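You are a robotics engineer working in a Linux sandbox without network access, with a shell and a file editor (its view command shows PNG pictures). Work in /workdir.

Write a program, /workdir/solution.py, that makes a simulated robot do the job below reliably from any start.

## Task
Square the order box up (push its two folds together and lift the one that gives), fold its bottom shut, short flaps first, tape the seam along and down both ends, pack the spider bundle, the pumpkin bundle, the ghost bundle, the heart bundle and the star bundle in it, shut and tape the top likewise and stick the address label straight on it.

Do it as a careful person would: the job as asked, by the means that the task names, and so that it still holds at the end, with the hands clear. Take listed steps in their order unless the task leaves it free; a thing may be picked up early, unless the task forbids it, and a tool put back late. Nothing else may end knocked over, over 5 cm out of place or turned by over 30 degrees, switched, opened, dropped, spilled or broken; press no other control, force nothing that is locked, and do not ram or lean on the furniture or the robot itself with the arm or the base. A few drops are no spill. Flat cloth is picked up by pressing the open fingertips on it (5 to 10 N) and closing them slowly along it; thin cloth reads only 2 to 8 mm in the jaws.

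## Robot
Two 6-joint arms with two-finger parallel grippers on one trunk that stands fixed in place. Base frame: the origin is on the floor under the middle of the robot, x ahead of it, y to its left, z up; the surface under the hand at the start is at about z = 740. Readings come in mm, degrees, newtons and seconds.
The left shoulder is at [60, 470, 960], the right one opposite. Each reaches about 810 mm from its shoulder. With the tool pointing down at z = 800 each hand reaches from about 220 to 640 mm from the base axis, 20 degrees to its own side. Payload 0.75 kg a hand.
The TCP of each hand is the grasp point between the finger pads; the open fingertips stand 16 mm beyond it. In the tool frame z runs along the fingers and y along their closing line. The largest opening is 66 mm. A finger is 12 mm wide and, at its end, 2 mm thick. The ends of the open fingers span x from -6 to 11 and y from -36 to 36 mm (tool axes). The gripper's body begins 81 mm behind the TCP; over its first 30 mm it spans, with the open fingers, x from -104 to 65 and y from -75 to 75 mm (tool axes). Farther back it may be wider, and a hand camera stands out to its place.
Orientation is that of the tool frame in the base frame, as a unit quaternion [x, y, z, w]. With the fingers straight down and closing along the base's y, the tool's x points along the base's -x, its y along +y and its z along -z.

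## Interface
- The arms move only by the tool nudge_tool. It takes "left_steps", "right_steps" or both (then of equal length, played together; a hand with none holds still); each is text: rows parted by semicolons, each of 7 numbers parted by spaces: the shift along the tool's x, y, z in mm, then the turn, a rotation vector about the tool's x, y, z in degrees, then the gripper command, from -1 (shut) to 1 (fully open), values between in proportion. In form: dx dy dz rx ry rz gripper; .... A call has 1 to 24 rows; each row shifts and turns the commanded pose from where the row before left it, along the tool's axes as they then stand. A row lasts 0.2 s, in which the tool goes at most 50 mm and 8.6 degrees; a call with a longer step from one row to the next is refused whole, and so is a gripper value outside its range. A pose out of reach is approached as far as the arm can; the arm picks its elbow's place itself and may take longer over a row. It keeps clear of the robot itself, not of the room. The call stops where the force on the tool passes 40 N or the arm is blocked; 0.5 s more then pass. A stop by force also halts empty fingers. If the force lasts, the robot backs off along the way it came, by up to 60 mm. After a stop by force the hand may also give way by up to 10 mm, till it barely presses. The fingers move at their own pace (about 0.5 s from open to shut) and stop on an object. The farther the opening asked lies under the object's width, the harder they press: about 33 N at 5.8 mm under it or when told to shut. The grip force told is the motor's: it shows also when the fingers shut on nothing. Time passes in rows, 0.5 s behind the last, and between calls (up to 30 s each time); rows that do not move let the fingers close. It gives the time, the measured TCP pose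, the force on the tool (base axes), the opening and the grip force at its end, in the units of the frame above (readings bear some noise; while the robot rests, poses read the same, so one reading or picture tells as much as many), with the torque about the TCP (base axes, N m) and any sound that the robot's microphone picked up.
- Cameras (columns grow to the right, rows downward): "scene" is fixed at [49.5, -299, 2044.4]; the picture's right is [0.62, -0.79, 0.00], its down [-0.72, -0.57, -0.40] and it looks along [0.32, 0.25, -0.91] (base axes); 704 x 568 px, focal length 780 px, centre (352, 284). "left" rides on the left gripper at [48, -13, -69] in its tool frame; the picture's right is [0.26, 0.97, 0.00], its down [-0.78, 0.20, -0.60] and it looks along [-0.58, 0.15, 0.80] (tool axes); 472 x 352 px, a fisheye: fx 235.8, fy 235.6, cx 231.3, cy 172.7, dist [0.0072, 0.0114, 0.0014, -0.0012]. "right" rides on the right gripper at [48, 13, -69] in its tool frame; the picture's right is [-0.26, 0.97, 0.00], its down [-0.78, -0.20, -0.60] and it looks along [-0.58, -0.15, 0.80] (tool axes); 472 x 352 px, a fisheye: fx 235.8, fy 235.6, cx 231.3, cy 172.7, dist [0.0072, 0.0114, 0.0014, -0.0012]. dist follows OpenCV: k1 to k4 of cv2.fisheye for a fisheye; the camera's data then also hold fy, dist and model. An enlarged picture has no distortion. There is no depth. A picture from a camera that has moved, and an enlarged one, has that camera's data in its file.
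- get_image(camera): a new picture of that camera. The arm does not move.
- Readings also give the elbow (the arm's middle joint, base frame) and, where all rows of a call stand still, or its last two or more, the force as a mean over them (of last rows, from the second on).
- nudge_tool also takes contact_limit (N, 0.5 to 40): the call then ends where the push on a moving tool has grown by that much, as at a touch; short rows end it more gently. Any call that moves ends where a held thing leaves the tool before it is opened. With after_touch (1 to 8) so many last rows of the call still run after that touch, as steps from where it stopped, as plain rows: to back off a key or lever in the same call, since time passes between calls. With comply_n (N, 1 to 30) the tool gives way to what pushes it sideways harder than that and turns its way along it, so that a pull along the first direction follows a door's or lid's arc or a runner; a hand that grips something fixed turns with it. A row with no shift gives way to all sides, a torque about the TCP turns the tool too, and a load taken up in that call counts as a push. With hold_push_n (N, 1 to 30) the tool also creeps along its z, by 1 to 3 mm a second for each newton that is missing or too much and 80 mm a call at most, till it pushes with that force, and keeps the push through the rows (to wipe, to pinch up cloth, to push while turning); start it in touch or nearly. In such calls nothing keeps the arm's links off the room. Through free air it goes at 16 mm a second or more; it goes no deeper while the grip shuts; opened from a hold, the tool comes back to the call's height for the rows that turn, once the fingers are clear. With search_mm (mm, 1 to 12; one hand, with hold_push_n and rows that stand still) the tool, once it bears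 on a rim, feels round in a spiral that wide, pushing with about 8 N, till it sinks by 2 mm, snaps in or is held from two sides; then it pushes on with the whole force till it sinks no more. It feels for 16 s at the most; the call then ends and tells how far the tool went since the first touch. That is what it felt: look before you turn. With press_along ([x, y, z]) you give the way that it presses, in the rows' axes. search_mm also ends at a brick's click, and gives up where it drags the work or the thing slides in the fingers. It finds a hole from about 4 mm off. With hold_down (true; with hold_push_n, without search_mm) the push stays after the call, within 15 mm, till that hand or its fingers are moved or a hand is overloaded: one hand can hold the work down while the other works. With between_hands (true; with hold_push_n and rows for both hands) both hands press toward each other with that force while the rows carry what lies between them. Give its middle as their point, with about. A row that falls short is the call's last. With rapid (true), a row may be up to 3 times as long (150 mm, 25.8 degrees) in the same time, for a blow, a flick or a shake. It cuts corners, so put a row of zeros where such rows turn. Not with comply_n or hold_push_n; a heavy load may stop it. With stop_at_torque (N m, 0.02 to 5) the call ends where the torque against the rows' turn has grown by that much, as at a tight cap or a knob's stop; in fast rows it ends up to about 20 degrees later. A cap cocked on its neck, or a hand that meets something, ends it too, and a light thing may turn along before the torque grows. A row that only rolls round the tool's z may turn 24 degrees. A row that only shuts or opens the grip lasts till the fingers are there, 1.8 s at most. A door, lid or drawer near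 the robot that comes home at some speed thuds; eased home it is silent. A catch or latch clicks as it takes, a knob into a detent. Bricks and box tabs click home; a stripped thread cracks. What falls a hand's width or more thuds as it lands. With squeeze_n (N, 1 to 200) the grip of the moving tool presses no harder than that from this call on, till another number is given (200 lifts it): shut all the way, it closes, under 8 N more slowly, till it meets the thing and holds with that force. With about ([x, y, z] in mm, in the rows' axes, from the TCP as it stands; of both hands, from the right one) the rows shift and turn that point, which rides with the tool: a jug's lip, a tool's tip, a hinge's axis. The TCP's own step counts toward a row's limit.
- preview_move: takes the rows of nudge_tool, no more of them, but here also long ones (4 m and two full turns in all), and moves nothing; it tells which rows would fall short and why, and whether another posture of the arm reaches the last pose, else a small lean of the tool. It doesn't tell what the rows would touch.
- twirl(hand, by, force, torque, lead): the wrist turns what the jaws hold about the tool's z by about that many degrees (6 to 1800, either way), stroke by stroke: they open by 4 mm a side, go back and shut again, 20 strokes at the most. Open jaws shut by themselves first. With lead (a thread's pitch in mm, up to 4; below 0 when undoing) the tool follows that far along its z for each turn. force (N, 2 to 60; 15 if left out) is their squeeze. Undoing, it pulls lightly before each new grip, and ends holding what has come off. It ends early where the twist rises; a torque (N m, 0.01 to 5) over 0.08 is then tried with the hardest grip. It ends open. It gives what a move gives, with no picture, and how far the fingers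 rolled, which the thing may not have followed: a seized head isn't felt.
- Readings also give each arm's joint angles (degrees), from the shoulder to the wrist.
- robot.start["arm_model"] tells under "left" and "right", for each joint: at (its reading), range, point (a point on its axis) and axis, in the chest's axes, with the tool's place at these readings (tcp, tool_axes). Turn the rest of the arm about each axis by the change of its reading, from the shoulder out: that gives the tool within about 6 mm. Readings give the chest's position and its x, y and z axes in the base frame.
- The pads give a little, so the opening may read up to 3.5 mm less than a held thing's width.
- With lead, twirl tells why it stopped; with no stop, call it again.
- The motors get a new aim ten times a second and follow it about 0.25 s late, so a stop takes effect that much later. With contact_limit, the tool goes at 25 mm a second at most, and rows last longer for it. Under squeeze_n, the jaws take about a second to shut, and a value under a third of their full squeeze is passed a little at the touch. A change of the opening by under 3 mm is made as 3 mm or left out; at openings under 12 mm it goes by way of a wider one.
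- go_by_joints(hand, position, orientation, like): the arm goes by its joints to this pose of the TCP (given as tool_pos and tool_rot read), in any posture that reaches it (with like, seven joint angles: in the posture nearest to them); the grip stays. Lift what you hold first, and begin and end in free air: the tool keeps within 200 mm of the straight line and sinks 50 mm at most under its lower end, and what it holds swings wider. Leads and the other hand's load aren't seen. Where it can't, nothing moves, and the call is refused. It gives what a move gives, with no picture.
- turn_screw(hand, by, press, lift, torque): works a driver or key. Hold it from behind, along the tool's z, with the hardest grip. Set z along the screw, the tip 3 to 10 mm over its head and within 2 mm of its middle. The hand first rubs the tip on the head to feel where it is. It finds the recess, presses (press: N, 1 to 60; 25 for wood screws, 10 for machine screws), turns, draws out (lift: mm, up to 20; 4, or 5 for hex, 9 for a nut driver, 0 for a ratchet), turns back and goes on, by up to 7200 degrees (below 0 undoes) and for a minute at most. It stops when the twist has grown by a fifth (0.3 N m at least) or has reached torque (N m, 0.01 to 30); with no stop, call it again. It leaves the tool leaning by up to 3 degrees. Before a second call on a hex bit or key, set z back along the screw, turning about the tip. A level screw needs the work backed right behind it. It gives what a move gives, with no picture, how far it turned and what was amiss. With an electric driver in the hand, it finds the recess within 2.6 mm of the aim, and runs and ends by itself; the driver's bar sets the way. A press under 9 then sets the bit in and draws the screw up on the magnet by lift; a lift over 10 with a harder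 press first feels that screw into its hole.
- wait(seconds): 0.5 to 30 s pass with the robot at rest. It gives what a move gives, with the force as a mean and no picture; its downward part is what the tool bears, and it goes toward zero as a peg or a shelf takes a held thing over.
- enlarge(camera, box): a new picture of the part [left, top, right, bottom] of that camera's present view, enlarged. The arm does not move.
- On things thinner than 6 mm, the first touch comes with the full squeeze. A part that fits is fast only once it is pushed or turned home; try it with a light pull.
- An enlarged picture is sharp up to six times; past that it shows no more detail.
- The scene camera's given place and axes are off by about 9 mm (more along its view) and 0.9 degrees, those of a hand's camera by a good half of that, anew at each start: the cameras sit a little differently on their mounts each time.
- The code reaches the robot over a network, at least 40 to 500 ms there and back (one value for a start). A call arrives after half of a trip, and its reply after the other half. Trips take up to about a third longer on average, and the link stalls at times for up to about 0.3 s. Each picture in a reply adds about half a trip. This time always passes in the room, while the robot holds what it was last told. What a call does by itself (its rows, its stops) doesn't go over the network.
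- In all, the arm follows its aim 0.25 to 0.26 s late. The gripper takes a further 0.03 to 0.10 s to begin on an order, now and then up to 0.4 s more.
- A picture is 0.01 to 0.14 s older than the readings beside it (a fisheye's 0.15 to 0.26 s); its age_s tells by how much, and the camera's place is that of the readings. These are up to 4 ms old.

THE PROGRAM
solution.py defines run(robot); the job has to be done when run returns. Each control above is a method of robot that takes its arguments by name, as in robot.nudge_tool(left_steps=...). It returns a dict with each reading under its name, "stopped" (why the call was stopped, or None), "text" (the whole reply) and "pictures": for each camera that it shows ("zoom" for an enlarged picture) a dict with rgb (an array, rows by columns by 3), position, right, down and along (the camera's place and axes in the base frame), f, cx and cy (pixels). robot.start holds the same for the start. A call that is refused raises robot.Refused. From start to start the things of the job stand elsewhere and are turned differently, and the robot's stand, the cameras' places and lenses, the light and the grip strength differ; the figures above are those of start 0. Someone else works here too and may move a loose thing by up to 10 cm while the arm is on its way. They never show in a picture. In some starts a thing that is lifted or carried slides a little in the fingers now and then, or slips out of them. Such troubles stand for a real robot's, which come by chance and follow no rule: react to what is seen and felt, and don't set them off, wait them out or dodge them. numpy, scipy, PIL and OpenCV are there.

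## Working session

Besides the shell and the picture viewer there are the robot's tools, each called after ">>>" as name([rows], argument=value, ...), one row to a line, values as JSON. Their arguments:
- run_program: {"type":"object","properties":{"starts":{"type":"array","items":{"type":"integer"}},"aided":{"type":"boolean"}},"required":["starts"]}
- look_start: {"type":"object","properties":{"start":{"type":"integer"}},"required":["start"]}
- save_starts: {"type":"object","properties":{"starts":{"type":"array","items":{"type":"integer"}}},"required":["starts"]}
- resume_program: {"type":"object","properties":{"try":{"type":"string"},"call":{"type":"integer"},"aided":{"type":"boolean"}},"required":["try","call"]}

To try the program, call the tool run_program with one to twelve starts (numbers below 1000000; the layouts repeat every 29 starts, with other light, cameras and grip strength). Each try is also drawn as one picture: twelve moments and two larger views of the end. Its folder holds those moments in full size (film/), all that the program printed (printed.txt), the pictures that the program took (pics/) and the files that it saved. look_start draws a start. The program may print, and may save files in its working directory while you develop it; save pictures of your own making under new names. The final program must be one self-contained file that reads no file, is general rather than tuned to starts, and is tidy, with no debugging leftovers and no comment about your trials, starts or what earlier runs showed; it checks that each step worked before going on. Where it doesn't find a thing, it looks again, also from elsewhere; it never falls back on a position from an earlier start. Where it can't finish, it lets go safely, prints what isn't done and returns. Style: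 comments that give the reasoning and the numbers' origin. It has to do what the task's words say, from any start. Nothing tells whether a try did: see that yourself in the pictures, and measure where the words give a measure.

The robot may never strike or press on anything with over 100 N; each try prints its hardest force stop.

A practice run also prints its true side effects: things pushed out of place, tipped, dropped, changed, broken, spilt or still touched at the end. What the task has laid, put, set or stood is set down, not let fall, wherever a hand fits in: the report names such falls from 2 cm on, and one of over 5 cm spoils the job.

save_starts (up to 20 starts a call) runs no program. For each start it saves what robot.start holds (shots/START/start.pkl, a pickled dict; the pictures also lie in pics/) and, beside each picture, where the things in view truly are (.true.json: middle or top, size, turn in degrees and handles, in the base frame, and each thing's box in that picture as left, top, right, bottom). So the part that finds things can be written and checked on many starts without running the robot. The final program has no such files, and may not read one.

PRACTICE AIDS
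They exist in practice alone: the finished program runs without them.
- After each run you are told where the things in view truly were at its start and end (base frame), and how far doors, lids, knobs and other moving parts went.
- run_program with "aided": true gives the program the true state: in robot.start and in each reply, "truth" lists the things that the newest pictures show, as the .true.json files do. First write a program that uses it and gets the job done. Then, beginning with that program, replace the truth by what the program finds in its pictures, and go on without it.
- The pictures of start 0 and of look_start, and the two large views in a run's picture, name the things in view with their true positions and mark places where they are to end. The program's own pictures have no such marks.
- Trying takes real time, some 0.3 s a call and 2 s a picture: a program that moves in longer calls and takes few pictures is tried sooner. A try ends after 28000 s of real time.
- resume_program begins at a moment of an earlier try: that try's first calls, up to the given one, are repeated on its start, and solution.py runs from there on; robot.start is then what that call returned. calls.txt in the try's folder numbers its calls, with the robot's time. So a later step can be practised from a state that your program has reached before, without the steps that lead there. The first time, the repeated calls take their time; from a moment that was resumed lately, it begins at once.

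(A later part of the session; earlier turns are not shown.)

```bash
cd /workdir && cat src/6_job.py
```

```text
# ---------------------------------------------------------------- the job

def both(poses):
    """A list of poses for both hands, as a path for each."""
    return {hand: [pair[hand] for pair in poses] for hand in HANDS}


def carried(pose, old, new):
    """Where a pose gets to when what it belongs to slides from one place (x, y, yaw) to another."""
    R = spin(2, new[2] - old[2])
    return pose.but(p=R @ (pose.p - [*old[:2], 0]) + [*new[:2], 0], R=R @ pose.R)


def rim(place, u, e, z=TABLE + 5):
    """Points along a rectangle that spans these ranges of u and e."""
    site, t = Site.of(place, z), np.linspace(0, 1, 11)[:, None]
    corners = [site.at(a, b, 0) for a, b in zip(np.repeat(u, 2), (*e, *e[::-1]))]
    return np.vstack([a + (b - a) * t for a, b in zip(corners, corners[1:] + corners[:1])])


class Job(Motion):
    def __init__(self, robot):
        super().__init__(robot, Rig())
        self.box = Box()
        self.board = self.gun = self.label = self.table_edge = self.stand = None

    # ------------------------------------------------------------ looking

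    @property
    def place(self):
        return self.rig.x[Rig.PART['box']]

    @place.setter
    def place(self, place):
        self.rig.x[Rig.PART['box']] = place

    @property
    def top(self):
        return Site.of(self.place, self.box.middle(self.place)[2] + SHORT_HINGE)

    def things(self):
        return ROOM.plus(self.box.panels(self.place))

    def neighbours(self):
        near = Solids.of([PLATE, FAR_SIDE])
        for solids, place in ((BOARD.plus(BUNDLE_ZONE), self.board), (GUN, self.gun), (FEEDER.plus(LABEL), self.label)):
            near = near.plus(at_place(solids, place))
        return near

    def to(self, **poses):
        for hand, pose in poses.items():
            self.travel(hand, pose, self.things())

    def park(self, *hands):
        """Out to the sides, where the arms hide least from the scene camera."""
        self.to(**{hand: Pose(np.array([270, 660 * SIDE[hand], 1000]), frame(-Z, y=Y), OPEN) for hand in hands})

    def look_from(self, hand, target, distance, **wishes):
        self.to(**{hand: self.vantage(hand, target, distance, self.things(), **wishes)})
        return self.view(hand)

    def look(self, *cameras, **doubts):
        """Fit the box in pictures from these cameras; tells whether it was found."""
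        views = [self.view(camera, self.box.middle(self.place)) for camera in cameras]
        return fit_box(self.rig, self.box, views, **doubts).good

    def see(self, *cameras, **doubts):
        if not self.look(*cameras, **doubts):
            raise Trouble('the box does not look as it should')

    def survey(self):
        self.place = 450, -100, -90
        self.park(*HANDS)
        overview = self.view('scene')
        self.place, score = find_flat_box([overview])
        self.look('scene', shear=0.1, flaps=0.3, tilt=0.2)
        views = self.views = {'scene': [overview]}
        for hand in HANDS:
            views[hand] = [self.look_from(hand, self.box.middle(self.place), distance, wish=wish) for wish, distance in (
                ((50, 60, 90), 420), ((-40, 40, -80), 330), ((0, 90, 0), 380), ((-60, 80, 40), 330))]
            target = np.array([440, 190, 770] if hand == 'left' else [470, -420, 780])
            views[hand].append(self.look_from(hand, target, 400, steep=65))
            self.rig.see_fingers(views[hand])
            for view in views[hand][:4]:
                view.eye = self.rig.eye(view)
                fit_box(self.rig, self.box, [view], shear=0.1, flaps=0.3, tilt=0.2)
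            if hand == 'left':
                self.park(hand)
        overview.eye, left, right = self.rig.eye(overview), views['left'][-1], views['right'][-1]
        left.eye, right.eye = self.rig.eye(left), self.rig.eye(right)
        self.table_edge = find_table_edge([overview])
        self.board, a = find_board([overview, left], at_place(FLAT_BOX, self.place))
        self.gun, b = find_gun([overview, right])
        self.label, c = find_label([overview, right])
        say('edge', self.table_edge, 'board', self.board, 'gun', self.gun, 'label', self.label, 'scores', np.array([score, a, b, c]) * 100)

    # ------------------------------------------------------------ choosing places

    def ease(self, poses, things=None):
        """How well the hands do at these (hand, pose): degrees to spare in the joints, or mm to the things if fewer."""
        worst = math.inf
        for hand, pose in poses:
            q = self.rig.joints(hand, pose)
            if q is None:
                return -50
            worst = min(worst, spare(q), q[2] - 22)      # the elbow is as good as straight at 22 degrees
            if things is not None:
                middles, radii = balls(hand, q + self.rig.x[Rig.PART[hand][:6]], pose.gap or 0)
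                worst = min(worst, (things.distance(middles[:-7]) - radii[:-7]).min())
        return worst

    def choose_stand(self):
        """Where both hands reach all they need on the standing box, at both heights, clear of the neighbours."""
        near = self.neighbours()

        def score(place):
            room = min(near.distance(rim(place, (-114, 114), (-79, 79))).min() - 8, (place[0] - self.table_edge - 80) / 2)
            if room < -10:
                return room - 50
            high, low = Site.of(place, TABLE + 163.5), Site.of(place, TABLE + 91)
            poses = [('right', on_upper_flap(Site.of(place, TABLE + 140), 90, -10, -8, 0)),
                     *astride_short_flaps(high, 15, 95).items()]
            for top, hand in itertools.product((high, low), HANDS):
                poses += [(hand, on_short_flap(top, hand, angle, off)) for angle, off in ((90, 0), (70, 30))]
                poses += [(hand, on_long_flap(top, hand, angle)) for angle in (0, 90)]
            return min(room, self.ease(poses))

        self.stand = np.array(max(itertools.product(range(320, 411, 15), range(-170, -69, 15), (-38, -45, -52)), key=score), float)
        say('stand', self.stand, score(self.stand))

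    def flap_slant(self, place):
        """The slant at which the right hand best takes the lying tube by its flap, and how well it does."""
        middle, end = Site.of(place, TABLE + CARD + HALF_WIDE), Site.of(self.stand, TABLE + 140)
        near = self.neighbours()
        ease = {slant: self.ease([('right', pose) for pose in (
            on_upper_flap(middle, 0, -20, 12, slant), on_upper_flap(middle, 0, 30, 12, slant),
            on_upper_flap(end, 90, -10, -8, slant))], near) for slant in (0, 15, 30)}
        slant = max(ease, key=lambda slant: min(ease[slant], 8) - slant / 100)
        return slant, ease[slant]

    # ------------------------------------------------------------ squaring

    def make_room(self):
        """Slide the flat box, under the right fingertips, to where the hands fit in at its folds."""
        near = self.neighbours()

        def room(place):
            return near.distance(rim(place, (-112, 262), (-122, 122))).min()

        def score(place):
            flat = Site.of(place, TABLE)
            # The left wall leans out over the neighbours while it is bent past square.
            least = min(room(place) - 4, near.distance(rim(place, (-185, -184), (-122, 122), TABLE + 45)).min() - 4,
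                        (flat.at(75, 0, 0)[0] - self.table_edge - 100) / 2, 10)
            if least > -30:
                least = min(least, self.ease(at_folds(flat, 15, (3, 3)).items(), near))
            return min(least, self.flap_slant(place)[1]) if least > -15 else least

        for _ in range(3):
            old, now = self.place.copy(), score(self.place)
            middle = Site.of(old, 0).at(75, 0, 0)
            places = [np.array([*(middle + [dx, dy, 0] - 75 * heading(yaw))[:2], yaw])
                      for dx in range(-75, 76, 15) for dy in range(-60, 61, 15) for yaw in range(-126, -73, 6)] if now < 4 else []
            worth = [score(place) - norm((place - old) * [1, 1, 2]) / 60 for place in places]
            ways = (np.linspace(old, places[k], 9) for k in np.argsort(worth)[::-1] if worth[k] > now + 2)
            way = next((way for way in ways if min(map(room, way)) > min(room(old) - 1, 3)), None)
            say('room', old, now, None if way is None else (way[-1], score(way[-1])))
            if way is None:
                return
            spot = Site.of(old, TABLE + 10).at(140, 0, 0)
            away = unit(level(spot - SHOULDER['right']))
            press = Pose(spot, frame(leaning((-away, 12)), x=-away), OPEN)
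            self.to(right=press.moved(110 * Z))
            self.see('right', 'scene', moved=(6, 2), shear=0.1)
            press = carried(press, old, self.place)
            way = np.linspace(self.place, way[-1], 9)
            self.go(right=press.moved(15 * Z))
            self.go(mm=8, touching=True, right=[carried(press, way[0], place).but(push=-9 * Z) for place in way])
            self.place = way[-1]
            self.go(right=[self.arm['right'].aim.but(push=ZERO).moved(up * Z) for up in (5, 130)])
            self.see('right', 'scene', moved=(30, 12), shear=0.1)

    def open_folds(self, seam):
        """Push the folds together and lift the right one. Tells whether it gave."""
        left, right = self.arm['left'], self.arm['right']
        self.to(**at_folds(Site.of(self.place, TABLE), 15, (100, 100)))
        self.see('left', 'right', moved=(4, 1), shear=0.1)
        flat = Site.of(self.place, TABLE)
        self.go(**both([at_folds(flat, 15, (up, up)) for up in (80, 15)]))
        # The right tip has to find the seam between two layers of card, so the table's height is felt first.
        self.go(mm=5, touching=True, **{hand: pose.but(push=-6 * Z) for hand, pose in at_folds(flat, 15, (0, 0)).items()})
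        table = np.array([left.pose.p[2], right.pose.p[2]]) - TABLE

        def tips(out, push, lift=0):
            """The left tip stays on the table, where it cannot ride up over its fold."""
            poses = at_folds(flat, out, table + (0, seam + lift), push)
            return {**poses, 'left': poses['left'].but(push=poses['left'].push - 5 * Z)}

        self.go(mm=5, right=tips(12, 0, 5)['right'])
        self.go(mm=4, right=tips(7, 0)['right'])
        self.settle('right')
        self.go(mm=3, touching=True, left=tips(0, 4)['left'])
        self.go(mm=3, touching=True, right=tips(-3, 0)['right'])
        # The creases buckle under some 25 N. The readings are led to 29 N, since the robot stops at 40.
        push = 10
        for _ in range(3):
            self.go(mm=3, touching=True, **tips(0, push))
            push = min(push + 0.6 * (29 - (right.force - left.force) @ flat.u / 2), 32)
        span = norm(right.pose.p - left.pose.p)
        peek()
        self.go(mm=4, touching=True, **tips(0, push, 25))
        peek()
        log('span', span - norm(right.pose.p - left.pose.p))
        self.go(mm=6, touching=True, left=tips(0, push)['left'], right=tips(-6, push, 60)['right'])
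        peek()
        log('span', span - norm(right.pose.p - left.pose.p))
        return table

    def square_up(self):
        table = self.open_folds(6.5)
        self.box.shear = 28
        self.see('scene', moved=(25, 8), shear=8)
        flat = Site.of(self.place, TABLE + table[1])
        stop = self.arm['left'].pose.but(push=5 * flat.u)
        rising = [at_rising_fold(flat, shear, ZERO) for shear in range(34, 77, 7)]
        self.go(mm=7, touching=True, left=[stop] * len(rising), right=[pose.but(push=5 * unit(stop.p - pose.p)) for pose in rising])
        self.go(mm=7, touching=True, left=stop, right=at_rising_fold(flat, 79, -14 * Z - 3 * flat.u))
        peek()
        self.go(mm=12, touching=True, left=[stop.but(push=ZERO).moved(out * flat.u + up * Z) for out, up in ((-12, 8), (-50, 60), (-120, 130))],
                right=[at_rising_fold(flat, shear, -14 * Z - 3 * flat.u) for shear in (82, 88, 96)])
        peek()
        self.park('left')
        self.go(mm=7, touching=True, right=[at_rising_fold(flat, shear, -force * Z) for shear, force in ((105, 13), (115, 9), (125, 7), (136, 6))])
        peek()
        log('height', self.arm['right'].pose.p[2] - flat.c[2])
        self.go(mm=8, touching=True, right=[at_rising_fold(flat, shear, -2 * Z) for shear in range(128, 87, -8)])
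        self.go(right=[self.arm['right'].aim.but(push=ZERO).moved(out * flat.u + up * Z) for out, up in ((5, 25), (60, 70))])
        self.box.shear = 90
        self.see('scene', 'right', moved=(60, 12), shear=8)

    def stand_up(self):
        """Take the tube by its upper near flap and stand it on its far flaps, at the place where it is to be shut."""
        slant, _ = self.flap_slant(self.place)

        def lying():
            return Site.of(self.place, TABLE + CARD + HALF_WIDE)._replace(c=self.box.middle(self.place))

        def held(middle, depth):
            return on_upper_flap(middle, 0, depth, 12, slant).moved(HALF_WIDE * cos(self.box.shear) * middle.u)

        self.to(right=held(lying(), -35).moved(30 * Z).but(gap=54))
        self.see('right', 'scene', moved=(4, 1))
        self.go(right=held(lying(), -15).moved(6 * Z))
        self.go(mm=10, right=held(lying(), 30))
        self.grip(right=0)
        old, middle, path = self.place.copy(), lying(), []
        old[:2] = middle.c[:2]
        for t in np.linspace(0, 1, 10):
            site = Site.of(old + (self.stand - old) * t, TABLE + 120 * sin(90 * t) + 78.5 * cos(90 * t) + 40)
            path.append(on_upper_flap(site, 90 * t, 30, 12 - 20 * t, slant).moved(HALF_WIDE * cos(self.box.shear) * site.u))
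        self.go(mm=12, deg=4, touching=True, right=path)
        peek()
        self.go(mm=5, touching=True, right=path[-1].moved(-40 * Z))
        peek()
        self.grip(right=54)
        self.go(mm=12, right=path[-1].moved(20 * Z - 8 * site.e))
        self.box.lying, self.place = False, self.stand
        self.see('scene', 'right', moved=(40, 15), shear=8, flaps=5)

    # ------------------------------------------------------------ shutting

    def lock_square(self):
        """A short flap that leans in by 16 degrees keeps the tube square, but only a square tube lets it in.
        So both are gripped, which squares it, and the right one is bent in while the left hand makes way."""
        self.to(**{hand: pose.but(gap=50) for hand, pose in astride_short_flaps(self.top, 12, 115).items()})
        self.see('left', 'right', 'scene', moved=(4, 1), shear=3)
        top = self.top
        self.go(**astride_short_flaps(top, 8, 88))
        self.go(mm=12, **astride_short_flaps(top, 4, 50))
        self.grip(left=0, right=0)
        peek()
        self.go(deg=4, touching=True, **both([astride_short_flaps(top, angle, 50) for angle in (10, 20, 30, 42)]))
        peek()
        self.grip(left=OPEN, right=OPEN)
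        self.go(**astride_short_flaps(top, 25, 115))
        self.box.shear, self.box.flaps = 89, np.array([0, 17, 0, -17.0])
        self.see('left', 'right', 'scene', moved=(20, 8), shear=3, flaps=(3, 8, 3, 8))

    def fold_short_flaps(self, most=130):
        """Card springs back by some 55 degrees, so the flaps are pushed on into the box. Both go at once: one
        alone would slide the box."""
        begin = dict(zip(HANDS, self.box.flaps[[3, 1]]))
        self.to(**{hand: on_short_flap(self.top, hand, begin[hand], 18).moved(45 * Z) for hand in HANDS})
        self.see('left', 'right', moved=(4, 1))
        top = self.top
        self.go(**{hand: on_short_flap(top, hand, begin[hand], 12) for hand in HANDS})
        path = [{hand: on_short_flap(top, hand, begin[hand] + (40 - begin[hand]) * t) for hand in HANDS} for t in (0, 0.25, 0.5, 0.75)]
        path += [{hand: on_short_flap(top, hand, angle) for hand in HANDS} for angle in range(40, most + 1, 10)]
        self.go(mm=6, touching=True, **both(path[:7]))
        peek()
        self.go(mm=6, touching=True, **both(path[7:]))
        peek()
        self.call('wait', seconds=20)
        self.go(mm=8, touching=True, **both([{hand: on_short_flap(top, hand, angle, 1) for hand in HANDS} for angle in range(most - 10, 59, -10)]))
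        self.go(**{hand: on_short_flap(top, hand, 50, 25).moved(40 * Z) for hand in HANDS})
        self.box.flaps = np.array([0, 76, 0, 76.0])
        self.see('left', 'right', 'scene', moved=(20, 8), flaps=(3, 6, 3, 6))

    def fold_long_flaps(self):
        """The long flaps jam on short ones that stand up at all. So the right hand holds these down until the far
        flap lies over them, and then fetches the near one."""
        self.to(left=on_long_flap(self.top, 'left', 0, 50), right=between_short_flaps(self.top, 85, 33))
        self.see('left', 'right', 'scene', moved=(4, 1))
        top = self.top
        self.go(right=between_short_flaps(top, 60, 33))
        self.settle('right')
        self.go(mm=10, right=between_short_flaps(top, 1, 33))
        self.grip(right=60)
        self.go(mm=5, touching=True, right=between_short_flaps(top, -15, 60))
        peek()
        self.go(left=on_long_flap(top, 'left', 0, 10))
        self.go(mm=5, touching=True, left=[on_long_flap(top, 'left', angle, force=force)
                                           for angle, force in ((3, 10), (10, 10), (20, 10), (30, 10), (42, 6))])
        peek()
        self.grip(right=33)
        self.go(mm=15, right=between_short_flaps(top, 100, 33).moved(-13 * top.e))
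        self.box.flaps = np.array([0, 88, 42, 88.0])
        self.to(right=on_long_flap(top, 'right', 0, 35))
        self.go(right=on_long_flap(top, 'right', 0, 10))
        self.go(mm=5, touching=True, right=[on_long_flap(top, 'right', angle, force=10) for angle in (3, 10, 20, 30)])
        peek()
        self.go(mm=6, touching=True, **both([{hand: on_long_flap(top, hand, angle, force=5) for hand in HANDS} for angle in (50, 65, 80, 90)]))
        peek()
        self.call('wait', seconds=15)
        self.go(mm=10, touching=True, **{hand: on_long_flap(top, hand, 80, 70) for hand in HANDS})
        self.box.flaps = np.array([45, 88, 45, 88.0])
        self.see('left', 'right', 'scene', moved=(20, 8), flaps=(10, 2, 10, 2))

    # ------------------------------------------------------------ taping

    def take_gun(self):
        arm = self.arm['right']
        self.to(right=at_handle(self.gun, 190).moved(-20 * heading(self.gun[2])).but(gap=54))
        self.go(right=arm.aim.but(R=arm.aim.R @ spin(1, 25)))
        view = self.view('right')
        self.gun = refine([view], HANDLE.plus(HUB), red_like, self.gun)
        shot(view, at_place(HANDLE.plus(HUB), self.gun)); log('gun', self.gun, true_thing('red tape gun'))
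        self.go(right=[at_handle(self.gun, up) for up in (110, 55)])
        self.settle('right')
        self.go(mm=12, right=at_handle(self.gun))
        self.settle('right', mm=2)
        self.grip(right=0)
        self.go(mm=8, rest=3, touching=True, right=at_handle(self.gun, 110))
        self.go(mm=20, right=at_handle(self.gun, 320))
        self.hold_gun(HANGING)

    def hold_gun(self, grasp):
        arm, self.grasp = self.arm['right'], grasp
        arm.contact = grasp.p + grasp.R @ ROLLER
        arm.load = np.column_stack([grasp.p + GUN_BALLS[:, :3] @ grasp.R.T, GUN_BALLS[:, 3]])

    def see_gun(self, mm, deg):
        """The left camera looks along the seam, so it tells how the gun sits in the fingers, to the side above all."""
        view, tool, grasp = self.view('left', masked=()), self.arm['right'].pose, self.grasp

        def changed(x):
            R = turn(x[3:]) @ grasp.R
            return Pose(grasp.p + x[:3] + (grasp.R - R) @ ROLLER / 2, R)

        def solids_at(x):
            return TAPE.placed(*changed(x)[:2]).placed(tool.p, tool.R)

        fit = fit_outline([view], solids_at, lambda x: [view.eye], tape_like, np.zeros(6), np.diag([mm, mm / 4, mm, deg / 2, deg, deg / 2]) ** 2)
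        shot(view, solids_at(fit.x)); log('gunfit', fit.good, fit.points, '%.2f' % fit.share, fit.x)
        if fit.share > 0.4:
            self.hold_gun(changed(fit.x))
        log('roller', self.roller(), true_roller(self))
        return fit.good

    def roller(self):
        """Where the roller's axis is by the readings: (u, e, z) from the middle of the shut flaps' surface."""
        arm, top = self.arm['right'], self.top
        return (arm.pose.p + arm.pose.R @ arm.contact - top.at(0, 0, 1.5 * CARD)) @ np.column_stack([top.u, top.e, Z])

    def hold_flaps(self):
        self.to(left=across_seam(self.top, 110))
        self.settle('left')
        self.see('left', 'scene', moved=(4, 1), flaps=(5, 1, 5, 1))
        top = self.top
        self.go(mm=8, touching=True, left=[across_seam(top, 60), across_seam(top, 0, 5), across_seam(top, 0, 17)])
        self.box.flaps = np.full(4, 90.0)
        self.see('left', 'scene', moved=(10, 4), flaps=1)

    def roll(self, *points, mm=6):
        top = self.top
        self.sounds = []
        self.go(mm=mm, deg=3, touching=True, right=[with_roller(top, self.grasp, *point) for point in points])
        log('roll', points[-1], self.roller(), true_roller(self), self.sounds)

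    def tape_start(self):
        self.hold_gun(HANGING)
        self.to(right=with_roller(self.top, self.grasp, 110, 70))
        self.go(right=with_roller(self.top, self.grasp, 100, 35))
        self.see_gun(9, 4)
        self.go(right=with_roller(self.top, self.grasp, 100, 24))
        self.see_gun(4, 2)
        self.go(right=[with_roller(self.top, self.grasp, u, z) for u, z in ((150, 30), (145, -60))])
        self.settle('right')

    def tape_first(self):
        wall = HALF_LONG + CARD + ROLLER_RADIUS
        self.roll((wall, -60, 8, (-7, 0)))
        self.roll((wall, -58, 8, (-7, 2)), (wall, -8, 8, (-7, 2)))
        self.roll((wall, 2, 8, (-3, 2)), (wall - 3, 17, 8, (-1, 2)), (wall - 18, 18, 8, (-2, 0)))
        self.roll((wall - 22, 12, 8, (-2, -5)))
        self.roll((55, 12, 8, (-2, -5)))

    def tape_rest(self):
        wall = HALF_LONG + CARD + ROLLER_RADIUS
        top = self.top
        self.go(mm=10, touching=True, left=[across_seam(top, 0), across_seam(top, 45)])
        self.go(left=beside_seam(top, 40))
        self.go(mm=8, touching=True, left=[beside_seam(top, 0), beside_seam(top, 0, 17)])
        self.look('left', 'scene', moved=(6, 2), flaps=1)
        self.roll((-30, 12, 8, (-2, -5)))
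        self.roll((-100, 12, 20, (-2, -5)))
        self.roll((-112, 13, 25, (-2, -2)), (-wall - 8, 14, 28, (-2, 0)))
        self.roll((-wall - 8, -8, 28, (-1, -2)))
        self.roll((-wall, -10, 28, (5, -2)))
        self.roll((-wall, -60, 28, (6, -2)))
        self.view('scene', top.c)
        self.roll((-wall - 30, -60, 28, (-2, -1)))
        self.roll((-wall - 70, -60, 28, (-2, -1)))
        self.roll((-wall - 110, -50, 28, (-2, 0)))
        self.view('scene', top.c)

    def steps(self):
        return [('find the things', self.survey), ('choose', self.choose_stand), ('room', self.make_room), ('square', self.square_up), ('stand', self.stand_up),
                ('lock', self.lock_square), ('short', self.fold_short_flaps), ('long', self.fold_long_flaps),
                ('gun', self.take_gun), ('hold', self.hold_flaps), ('t0', self.tape_start), ('t1', self.tape_first), ('t2', self.tape_rest)]
```

```bash
cd /workdir && cat src/1_base.py src/3_motion.py
```

```text
import itertools
import math
import re
from typing import NamedTuple

import cv2
import numpy as np
from scipy.spatial.transform import Rotation

X, Y, Z = np.eye(3)
ZERO = np.zeros(3)
HANDS = ('left', 'right')
TABLE = 740.0


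class Trouble(Exception):
    """A step did not go as planned."""


class OutOfReach(Trouble):
    """No posture of the arm gives a pose; nothing has moved."""


# ---------------------------------------------------------------- geometry

def norm(v):
    return np.linalg.norm(v, axis=-1)


def unit(v):
    v = np.asarray(v, float)
    return v / norm(v)[..., None]


def sin(deg):
    return np.sin(np.radians(deg))


def cos(deg):
    return np.cos(np.radians(deg))


def wrap(deg, period=360):
    return (deg + period / 2) % period - period / 2


def heading(deg):
    return np.array([cos(deg), sin(deg), 0.0])


def yaw_of(v):
    return math.degrees(math.atan2(v[1], v[0]))


def level(v):
    return np.asarray(v, float) * [1, 1, 0]


def turn(vector):
    """The rotation matrix of a rotation vector."""
    return cv2.Rodrigues(np.radians(np.asarray(vector, float)))[0]


def turn_of(R):
    """The rotation vector of a rotation matrix."""
    return np.degrees(Rotation.from_matrix(R).as_rotvec())


def spin(axis, deg):
    """Rotation matrices about the coordinate axis 0, 1 or 2, for any array of angles."""
    i, j = (axis + 1) % 3, (axis + 2) % 3
    R = np.zeros(np.shape(deg) + (3, 3))
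    R[..., axis, axis] = 1
    R[..., i, i] = R[..., j, j] = cos(deg)
    R[..., j, i], R[..., i, j] = sin(deg), -sin(deg)
    return R


def frame(z, x=None, y=None):
    """Tool axes with the fingers along z, and x or y as near as may be to the one given."""
    z = unit(z)
    y = unit(np.cross(z, x if y is None else np.cross(y, z)))
    return np.column_stack([np.cross(y, z), y, z])


def leaning(*leans):
    """The fingers' direction when the wrist leans from the vertical by (level direction, angle) pairs."""
    return unit(-Z - sum(d * sin(a) / cos(a) for d, a in leans))


class Pose(NamedTuple):
    """A pose of the point between the fingertips, the opening (None: as it is) and the push to exert."""
    p: np.ndarray
    R: np.ndarray
    gap: float = None
    push: np.ndarray = ZERO

    def moved(self, shift):
        return self._replace(p=self.p + shift)

    def but(self, **changes):
        return self._replace(**changes)

    def toward(self, other, t):
        return Pose(self.p + (other.p - self.p) * t, self.R @ turn(t * turn_of(self.R.T @ other.R)),
                    self.gap if other.gap is None else other.gap, self.push + (other.push - self.push) * t)

    def steps_to(self, other, mm, deg):
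        return math.ceil(max(norm(other.p - self.p) / mm, norm(turn_of(self.R.T @ other.R)) / deg, 1))


class Solids(NamedTuple):
    """Cuboids: their middles, axes and half sizes."""
    middle: np.ndarray
    axes: np.ndarray
    half: np.ndarray

    @staticmethod
    def of(items):
        return Solids(*(np.array(column, float) for column in zip(*items)))

    def placed(self, p, R):
        return Solids(p + self.middle @ R.T, R @ self.axes, self.half)

    def plus(self, other):
        return Solids(*(np.concatenate(pair) for pair in zip(self, other)))

    def distance(self, points):
        """From each point to the nearest cuboid; below 0 inside."""
        out = np.abs((points.reshape(-1, 3) - self.middle[:, None]) @ self.axes) - self.half[:, None]
        return (norm(np.maximum(out, 0)) + np.minimum(out.max(-1), 0)).min(0).reshape(points.shape[:-1])

    def depth(self, eye, rays):
        """How far each ray goes to the first cuboid; infinite if it misses them all."""
        start = (eye - self.middle)[:, None] @ self.axes
        along = rays.reshape(-1, 3) @ self.axes + 1e-12
        a, b = (-self.half[:, None] - start) / along, (self.half[:, None] - start) / along
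        enter, leave = np.minimum(a, b).max(-1), np.maximum(a, b).min(-1)
        return np.where((enter < leave) & (enter > 0), enter, np.inf).min(0).reshape(rays.shape[:-1])


# ---------------------------------------------------------------- the arms' build

# Lengths and ranges as robot.start["arm_model"] gives them. The fingertips are 16 mm beyond the TCP.
SIDE = {'left': 1, 'right': -1}
SHOULDER = {hand: np.array([60.0, 470.0 * SIDE[hand], 960.0]) for hand in HANDS}
UPPER_ARM, FOREARM, TIP, HAND = np.array([60.0, 0.0, 300.0]), 300.0, 16.0, 215.7
# The wrist's bend is kept on its positive side: rows that pass through zero there shift the command.
RANGE = np.array([[-175, 175], [-104, 70], [2, 178], [-175, 175], [6, 126], [-175, 175]], float)
TOOL_AXES = spin(1, 90)
OPEN = 66.0


def links(hand, q):
    """Elbow, wrist, fingertip and tool axes for any array of six joint angles."""
    s = -SIDE[hand]
    upper = spin(2, s * q[..., 0]) @ spin(1, q[..., 1])
    lower = upper @ spin(1, q[..., 2] - 90)
    R = lower @ spin(0, s * q[..., 3]) @ spin(1, q[..., 4]) @ spin(0, s * q[..., 5]) @ TOOL_AXES
    elbow = SHOULDER[hand] + upper @ UPPER_ARM
    wrist = elbow + FOREARM * lower[..., 0]
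    return elbow, wrist, wrist + HAND * R[..., 2], R


def forward(hand, q):
    return Pose(*links(hand, q)[2:])


def inverse(hand, pose):
    """The joint angles for a pose, or None where the arm is too short (5 mm are kept in hand)."""
    s, upper, offset = -SIDE[hand], norm(UPPER_ARM), yaw_of(UPPER_ARM[[2, 0]])
    w = pose.p - HAND * pose.R[:, 2] - SHOULDER[hand]
    d = norm(w)
    if not 120 < d < upper + FOREARM - 5:
        return None
    q1 = math.degrees(math.acos(w[2] / d) - math.acos((upper ** 2 + d * d - FOREARM ** 2) / (2 * upper * d))) - offset
    q2 = 180 + offset - math.degrees(math.acos((upper ** 2 + FOREARM ** 2 - d * d) / (2 * upper * FOREARM)))
    M = (spin(2, yaw_of(w)) @ spin(1, q1 + q2 - 90)).T @ pose.R @ TOOL_AXES.T
    return np.array([s * yaw_of(w), q1, q2, s * yaw_of([-M[2, 0], M[1, 0]]),
                     math.degrees(math.acos(np.clip(M[0, 0], -1, 1))), s * yaw_of([M[0, 2], M[0, 1]])])


def spare(q):
    """Degrees to the nearest end of a joint's range."""
    return -math.inf if q is None else float(np.minimum(q - RANGE[:, 0], RANGE[:, 1] - q).min())


# The hand as balls (x, y, z, radius; tool axes, from the fingertips), after the spans in its description:
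# a finger (y from its pad), then the rail, the fisheye camera, the second camera, motor and wrist.
FINGER_BALLS = np.array([[0, 1, -5, 6], [2, 5, -18, 9], [5, 10, -34, 12], [7, 16, -52, 17], [9, 18, -76, 20]], float)
BODY_BALLS = np.array([[0, y, -119, 23] for y in (-53, -26, 0, 26, 53)]
                      + [[46, 0, -94, 25], [-45, 0, -145, 18], [-86, 0, -132, 26], [0, 0, -155, 40], [0, 0, -212, 40]], float)


def balls(hand, q, gap, load=None):
    """Middles and radii of balls that cover the arm, its hand and what that holds."""
    elbow, wrist, p, R = links(hand, q)
    finger = FINGER_BALLS + [0, gap / 2, 0, 0]
    tool = np.vstack([finger, finger * [1, -1, 1, 1], BODY_BALLS] + ([] if load is None else [load]))
    t = np.linspace(0.14, 1, 7)[:, None]
    arm = [a[..., None, :] + (b - a)[..., None, :] * t for a, b in ((wrist, elbow), (elbow, SHOULDER[hand]))]
    middles = np.concatenate([p[..., None, :] + tool[:, :3] @ np.swapaxes(R, -1, -2), *arm], axis=-2)
    return middles, np.r_[tool[:, 3], [38] * 7, [52] * 7]


# ---------------------------------------------------------------- moving

# The joints are soft. From comparing commands with readings: each stays behind its command by a dead band
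# (degrees), sags under the arm's weight (degrees), and gives way to a load by its stiffness (N m / rad).
DEAD_BAND = np.array([0.13, 0.92, 0.5, 0.2, 0.2, 0.35])
SAG = np.array([0.0, 0.85, 0.3, 0.0, 0.1, 0.0])
STIFFNESS = np.array([150.0, 265.0, 170.0, 70.0, 40.0, 12.0])
# Corners of a finger (tool axes, from the tip of its pad), to tell where it shows in its own camera.
FINGER_HULL = np.array([[x, y, z] for z, xs, back in ((1, (-7, 7), 4), (-46, (-9, 24), 22), (-64, (-10, 31), 42), (-101, (-12, 42), 50))
                        for x in xs for y in (-1, back)], float)
# A hand camera's place, and the middle of what it sees past the fingers (tool axes, from the fingertips).
CAMERA = {hand: (np.array([48, -13 * side, -85]), unit([-0.4, 0.1 * side, 0.9])) for hand, side in SIDE.items()}


class Row(NamedTuple):
    """One step of an arm: the pose meant, its joint readings, the lead over friction, and the pose commanded."""
    aim: Pose
    joints: np.ndarray
    lead: np.ndarray
    command: Pose


class Arm:
    def __init__(self, hand, rig, reply):
        self.hand, self.rig = hand, rig
        self.load = None            # balls round what it holds
        self.contact = ZERO         # where it pushes, in the tool's axes from the fingertips
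        self.read(reply)
        self.restart(self.width)

    def read(self, reply):
        R = Rotation.from_quat(reply[self.hand + '_tool_rot']).as_matrix()
        q = np.delete(np.array(reply[self.hand + '_joint angles'], float), 2)
        # The pose is told more finely than the joints.
        fine = inverse(self.hand, Pose(reply[self.hand + '_tool_pos'] + TIP * R[:, 2], R))
        self.q = fine if fine is not None and np.abs(fine - q).max() < 0.3 else q
        self.width = reply[self.hand + '_width']
        self.force = np.array(reply[self.hand + '_wrist_force'], float)

    def restart(self, gap, sag=SAG):
        """Take the command, which is never told, to be what holds the arm where it is."""
        self.sag = SAG.copy()
        self.row = Row(self.pose.but(gap=gap), self.q, np.zeros(6), forward(self.hand, self.q - sag))

    @property
    def pose(self):
        return self.rig.tool(self.hand, self.q)

    @property
    def aim(self):
        """The last pose asked for, by the newest estimate of the rig."""
        return self.rig.tool(self.hand, self.row.joints).but(gap=self.row.aim.gap, push=self.row.aim.push)

    def balls(self, q=None, gap=None):
        return balls(self.hand, (self.q if q is None else q) + self.rig.x[Rig.PART[self.hand][:6]],
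                     self.row.aim.gap if gap is None else gap, self.load)

    def reaches(self, *poses, degrees=5):
        joints = [self.rig.joints(self.hand, pose) for pose in poses]
        return all(spare(q) > degrees for q in joints) and (np.abs(np.diff(joints, axis=0)) < 120).all()

    def row_to(self, aim, last, q=None):
        """Command beyond the aim by the dead band, against the sag, and by what the push will bend the arm."""
        q = self.rig.joints(self.hand, aim) if q is None else q
        if spare(q) < 1.5 or np.abs(q - last.joints).max() > 90:
            raise OutOfReach(f'the {self.hand} hand cannot get to {aim.p.round()}')
        lead = np.clip(last.lead + 8 * (q - last.joints), -DEAD_BAND, DEAD_BAND)
        _, _, p, R = links(self.hand, q + 0.01 * np.eye(7, 6))
        point = p + R @ self.contact
        torque = (point[:6] - point[6]) @ aim.push / 1000 / math.radians(0.01)
        return Row(aim, q, lead, forward(self.hand, q + lead - self.sag + np.degrees(torque / STIFFNESS)))

    def learn(self):
        """After a move through free air, what is left between aim and reading is sag."""
        self.sag = self.sag + 0.8 * (self.q - self.row.joints)
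        if np.abs(self.sag - SAG).max() > 3.5:
            self.restart(self.row.aim.gap)


class Stopped(Trouble):
    """The robot ended a call early, by force or because something left the fingers."""


class Motion:
    """Both arms, moved in true coordinates."""

    def __init__(self, robot, rig):
        self.robot, self.rig = robot, rig
        self.arm = {hand: Arm(hand, rig, robot.start) for hand in HANDS}
        self.overview = View('scene', robot.start['pictures']['scene'])
        self.sounds = []
        self.random = np.random.default_rng(0)

    def call(self, name, **arguments):
        reply = getattr(self.robot, name)(**arguments)
        if 'left_tool_pos' in reply:
            for arm in self.arm.values():
                arm.read(reply)
        self.sounds += re.findall(r'heard: (.*)', reply['text'])
        return reply

    def go(self, mm=25, deg=6, rest=0, touching=False, **paths):
        """Move one hand or both in straight lines through a pose or a list of poses, by so many mm and degrees a row."""
        paths = {hand: [path] if isinstance(path, Pose) else path for hand, path in paths.items()}
        rows = {hand: [self.arm[hand].row._replace(aim=self.arm[hand].aim)] for hand in paths}
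        for goals in zip(*paths.values()):
            starts = [rows[hand][-1].aim for hand in paths]
            # A push grows by 5 N a row at the most.
            n = max(max(a.steps_to(b, mm, deg), math.ceil(norm(b.push - a.push) / 5)) for a, b in zip(starts, goals))
            for hand, a, b in zip(paths, starts, goals):
                for k in range(1, n + 1):
                    rows[hand].append(self.arm[hand].row_to(a.toward(b, k / n), rows[hand][-1]))
        self.play({hand: path[1:] + path[-1:] * rest for hand, path in rows.items()}, touching)

    def play(self, paths, touching):
        """Send rows, split where a step would pass the robot's limits of 50 mm and 8.6 degrees."""
        steps, last = [], {hand: self.arm[hand].row for hand in paths}
        for rows in zip(*paths.values()):
            n = max(last[hand].command.steps_to(row.command, 45, 8.4) for hand, row in zip(paths, rows))
            steps += [{hand: row._replace(command=last[hand].command.toward(row.command, k / n))
                       for hand, row in zip(paths, rows)} for k in range(1, n + 1)]
            last = steps[-1]
        for first in range(0, len(steps), 24):
            text = {hand: [] for hand in paths}
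            for step in steps[first:first + 24]:
                for hand, row in step.items():
                    a, b = self.arm[hand].row.command, row.command
                    shift = a.R.T @ (b.p - a.p - TIP * (b.R[:, 2] - a.R[:, 2]))
                    grip = np.clip(2 * row.aim.gap / OPEN - 1, -1, 1)
                    text[hand].append(' '.join(f'{v:.3f}' for v in (*shift, *turn_of(a.R.T @ b.R), grip)))
                    self.arm[hand].row = row
            reply = self.call('nudge_tool', **{hand + '_steps': '; '.join(rows) for hand, rows in text.items()})
            if reply['stopped']:
                for hand in paths:
                    self.arm[hand].restart(self.arm[hand].row.aim.gap, sag=0)
                raise Stopped(reply['stopped'])
        if not touching:
            for hand in paths:
                self.arm[hand].learn()

    def settle(self, *hands, mm=1.5):
        """Take up what the last move through free air has left over. A joint that went too far backs off and comes
        again from the same side: turning it round would bring in its friction twice, and that is not known so well."""
        for _ in range(3):
            paths = {}
            for arm in (self.arm[hand] for hand in hands):
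                if norm(arm.pose.p - arm.aim.p) > mm:
                    row, need = arm.row._replace(aim=arm.aim), arm.row.joints - arm.q
                    over = (row.lead * need < 0) & (np.abs(row.lead) > 0.7 * DEAD_BAND)
                    row = row._replace(lead=np.where(over, row.lead, np.clip(row.lead + 8 * need, -DEAD_BAND, DEAD_BAND)))
                    back = arm.row_to(row.aim, row, row.joints - 0.3 * over * np.sign(row.lead))
                    paths[arm.hand] = [back, back, *[arm.row_to(row.aim, back, row.joints)] * 2]
            if paths:
                self.play(paths, False)

    def grip(self, **gaps):
        """Open or shut, and give the fingers their half second and the 0.4 s by which they may start late."""
        self.go(rest=3, touching=True, **{hand: self.arm[hand].aim.but(gap=gap) for hand, gap in gaps.items()})

    def clearance(self, hand, q, things, gap=None):
        """For each posture, the least gap from the arm to the things and to the other arm."""
        middles, radii = self.arm[hand].balls(q, gap)
        others, other_radii = self.arm['right' if hand == 'left' else 'left'].balls()
        between = (norm(middles[..., None, :] - others) - other_radii).min(-1) - 15
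        return (np.minimum(things.distance(middles[..., :-3, :]), between[..., :-3]) - radii[:-3]).min(-1)

    def route(self, hand, goal, things, gap):
        """Joint postures from here to the goal that keep clear of the things: straight, else by one or two random stops."""
        start = self.arm[hand].row.joints
        ends = self.clearance(hand, np.array([start, goal]), things, gap)

        def line(a, b):
            return np.linspace(a, b, int(np.abs((b - a) / [2, 2, 2.5, 4, 4, 5]).max()) + 2)[1:]

        def clear(path):
            # 25 mm are kept, but near the ends no more than these have.
            away = [np.abs((path - end) * [1, 1, 1, 0.4, 0.5, 0.2]).max(1) for end in (start, goal)]
            need = np.minimum(25, np.minimum(ends[0] - 3 + away[0], ends[1] - 3 + away[1]))
            return (self.clearance(hand, path, things, gap) > need).all()

        def by(*stops):
            points = [start, *stops, goal]
            return np.vstack([line(a, b) for a, b in zip(points, points[1:])])

        def stop(near, scale):
            raised = near + scale * (self.random.normal(size=6) * [15, 10, 12, 20, 15, 20] + [0, -12, -8, 0, 0, 0])
            return np.clip(raised, RANGE[:, 0] + 5, RANGE[:, 1] - 5)

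        if clear(by()):
            return by()
        for scale in (0.4, 0.7, 1.0, 1.5, 2.0):
            tries = [by(stop(start + (goal - start) * self.random.random(), scale)) for _ in range(25)]
            tries += [by(stop(start, scale), stop(goal, scale)) for _ in range(25)]
            for path in sorted(tries, key=len):
                if clear(path):
                    return path
        raise OutOfReach(f'the {hand} hand finds no free way')

    def travel(self, hand, pose, things, pace=2):
        """Go to a pose by the joints, round the things. The path has a posture every 2 degrees; pace of them make a row."""
        arm, goal = self.arm[hand], self.rig.joints(hand, pose)
        if spare(goal) < 2:
            raise OutOfReach(f'the {hand} hand cannot get to {pose.p.round()}')
        gap = arm.row.aim.gap if pose.gap is None else pose.gap
        rows = [arm.row]
        for q in self.route(hand, goal, things, max(gap, arm.row.aim.gap))[::-pace][::-1]:
            rows.append(arm.row_to(self.rig.tool(hand, q).but(gap=gap), rows[-1], q))
        self.play({hand: rows[1:] + rows[-1:]}, False)

    def vantage(self, hand, target, distance, things, wish=None, steep=40):
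        """A free pose whose camera looks down on the target, at least so steeply.

        Of many drawn by lot it takes the one nearest to the wished wrist angles, else to the present posture.
        """
        camera, sight = CAMERA[hand]
        found = []
        for R in Rotation.random(3000, random_state=1).as_matrix():
            if (R @ sight)[2] < -sin(steep) and R[2, 2] < -0.3:
                pose = Pose(target - R @ (camera + distance * sight), R, OPEN)
                q = self.rig.joints(hand, pose)
                if spare(q) > 8:
                    cost = norm((q - self.arm[hand].q) * [2, 2, 2, 1, 1, 0.6]) if wish is None else norm(q[3:] - wish)
                    found.append((cost, q, pose))
        for _, q, pose in sorted(found, key=lambda item: item[0]):
            if self.clearance(hand, q, things, OPEN) > 30:
                return pose
        raise OutOfReach(f'the {hand} hand finds no place to look at {target.round()} from')

    def view(self, camera, around=None, masked=HANDS):
        """A picture, with the robot's parts masked out. Around a point, the scene camera's is enlarged to 520 mm."""
        if camera == 'scene' and around is not None:
            whole = self.overview
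            middle = whole.pixels(around, self.rig.eye(whole))
            half = 260 * whole.focal[0] / norm(around - whole.told.p) * np.array([1, 0.81])
            middle = np.clip(middle, half, whole.free.shape[::-1] - half)
            reply = self.call('enlarge', camera=camera, box=[round(v) for v in (*(middle - half), *(middle + half))])
        else:
            reply = self.call('get_image', camera=camera)
        view = View(camera, next(iter(reply['pictures'].values())))
        if camera != 'scene':
            arm = self.arm[camera]
            view.joints, read = arm.q, forward(camera, arm.q)
            for side in (-1, 1):
                corners = (FINGER_HULL + [0, arm.width / 2, 0]) * [1, side, 1]
                edges = corners[:, None, None] + (corners[None, :, None] - corners[:, None, None]) * np.linspace(0, 1, 6)[:, None]
                view.hide(read.p + edges.reshape(-1, 3) @ read.R.T, 13)
            view.free[view.rays(np.stack(np.indices(view.free.shape)[::-1], axis=-1)) @ view.told.R[:, 2] < cos(58)] = 0
        view.eye = self.rig.eye(view)
        for hand in set(masked) - {camera}:
            middles, radii = self.arm[hand].balls()
            view.hide_balls(middles, radii + 14)
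        return view
```

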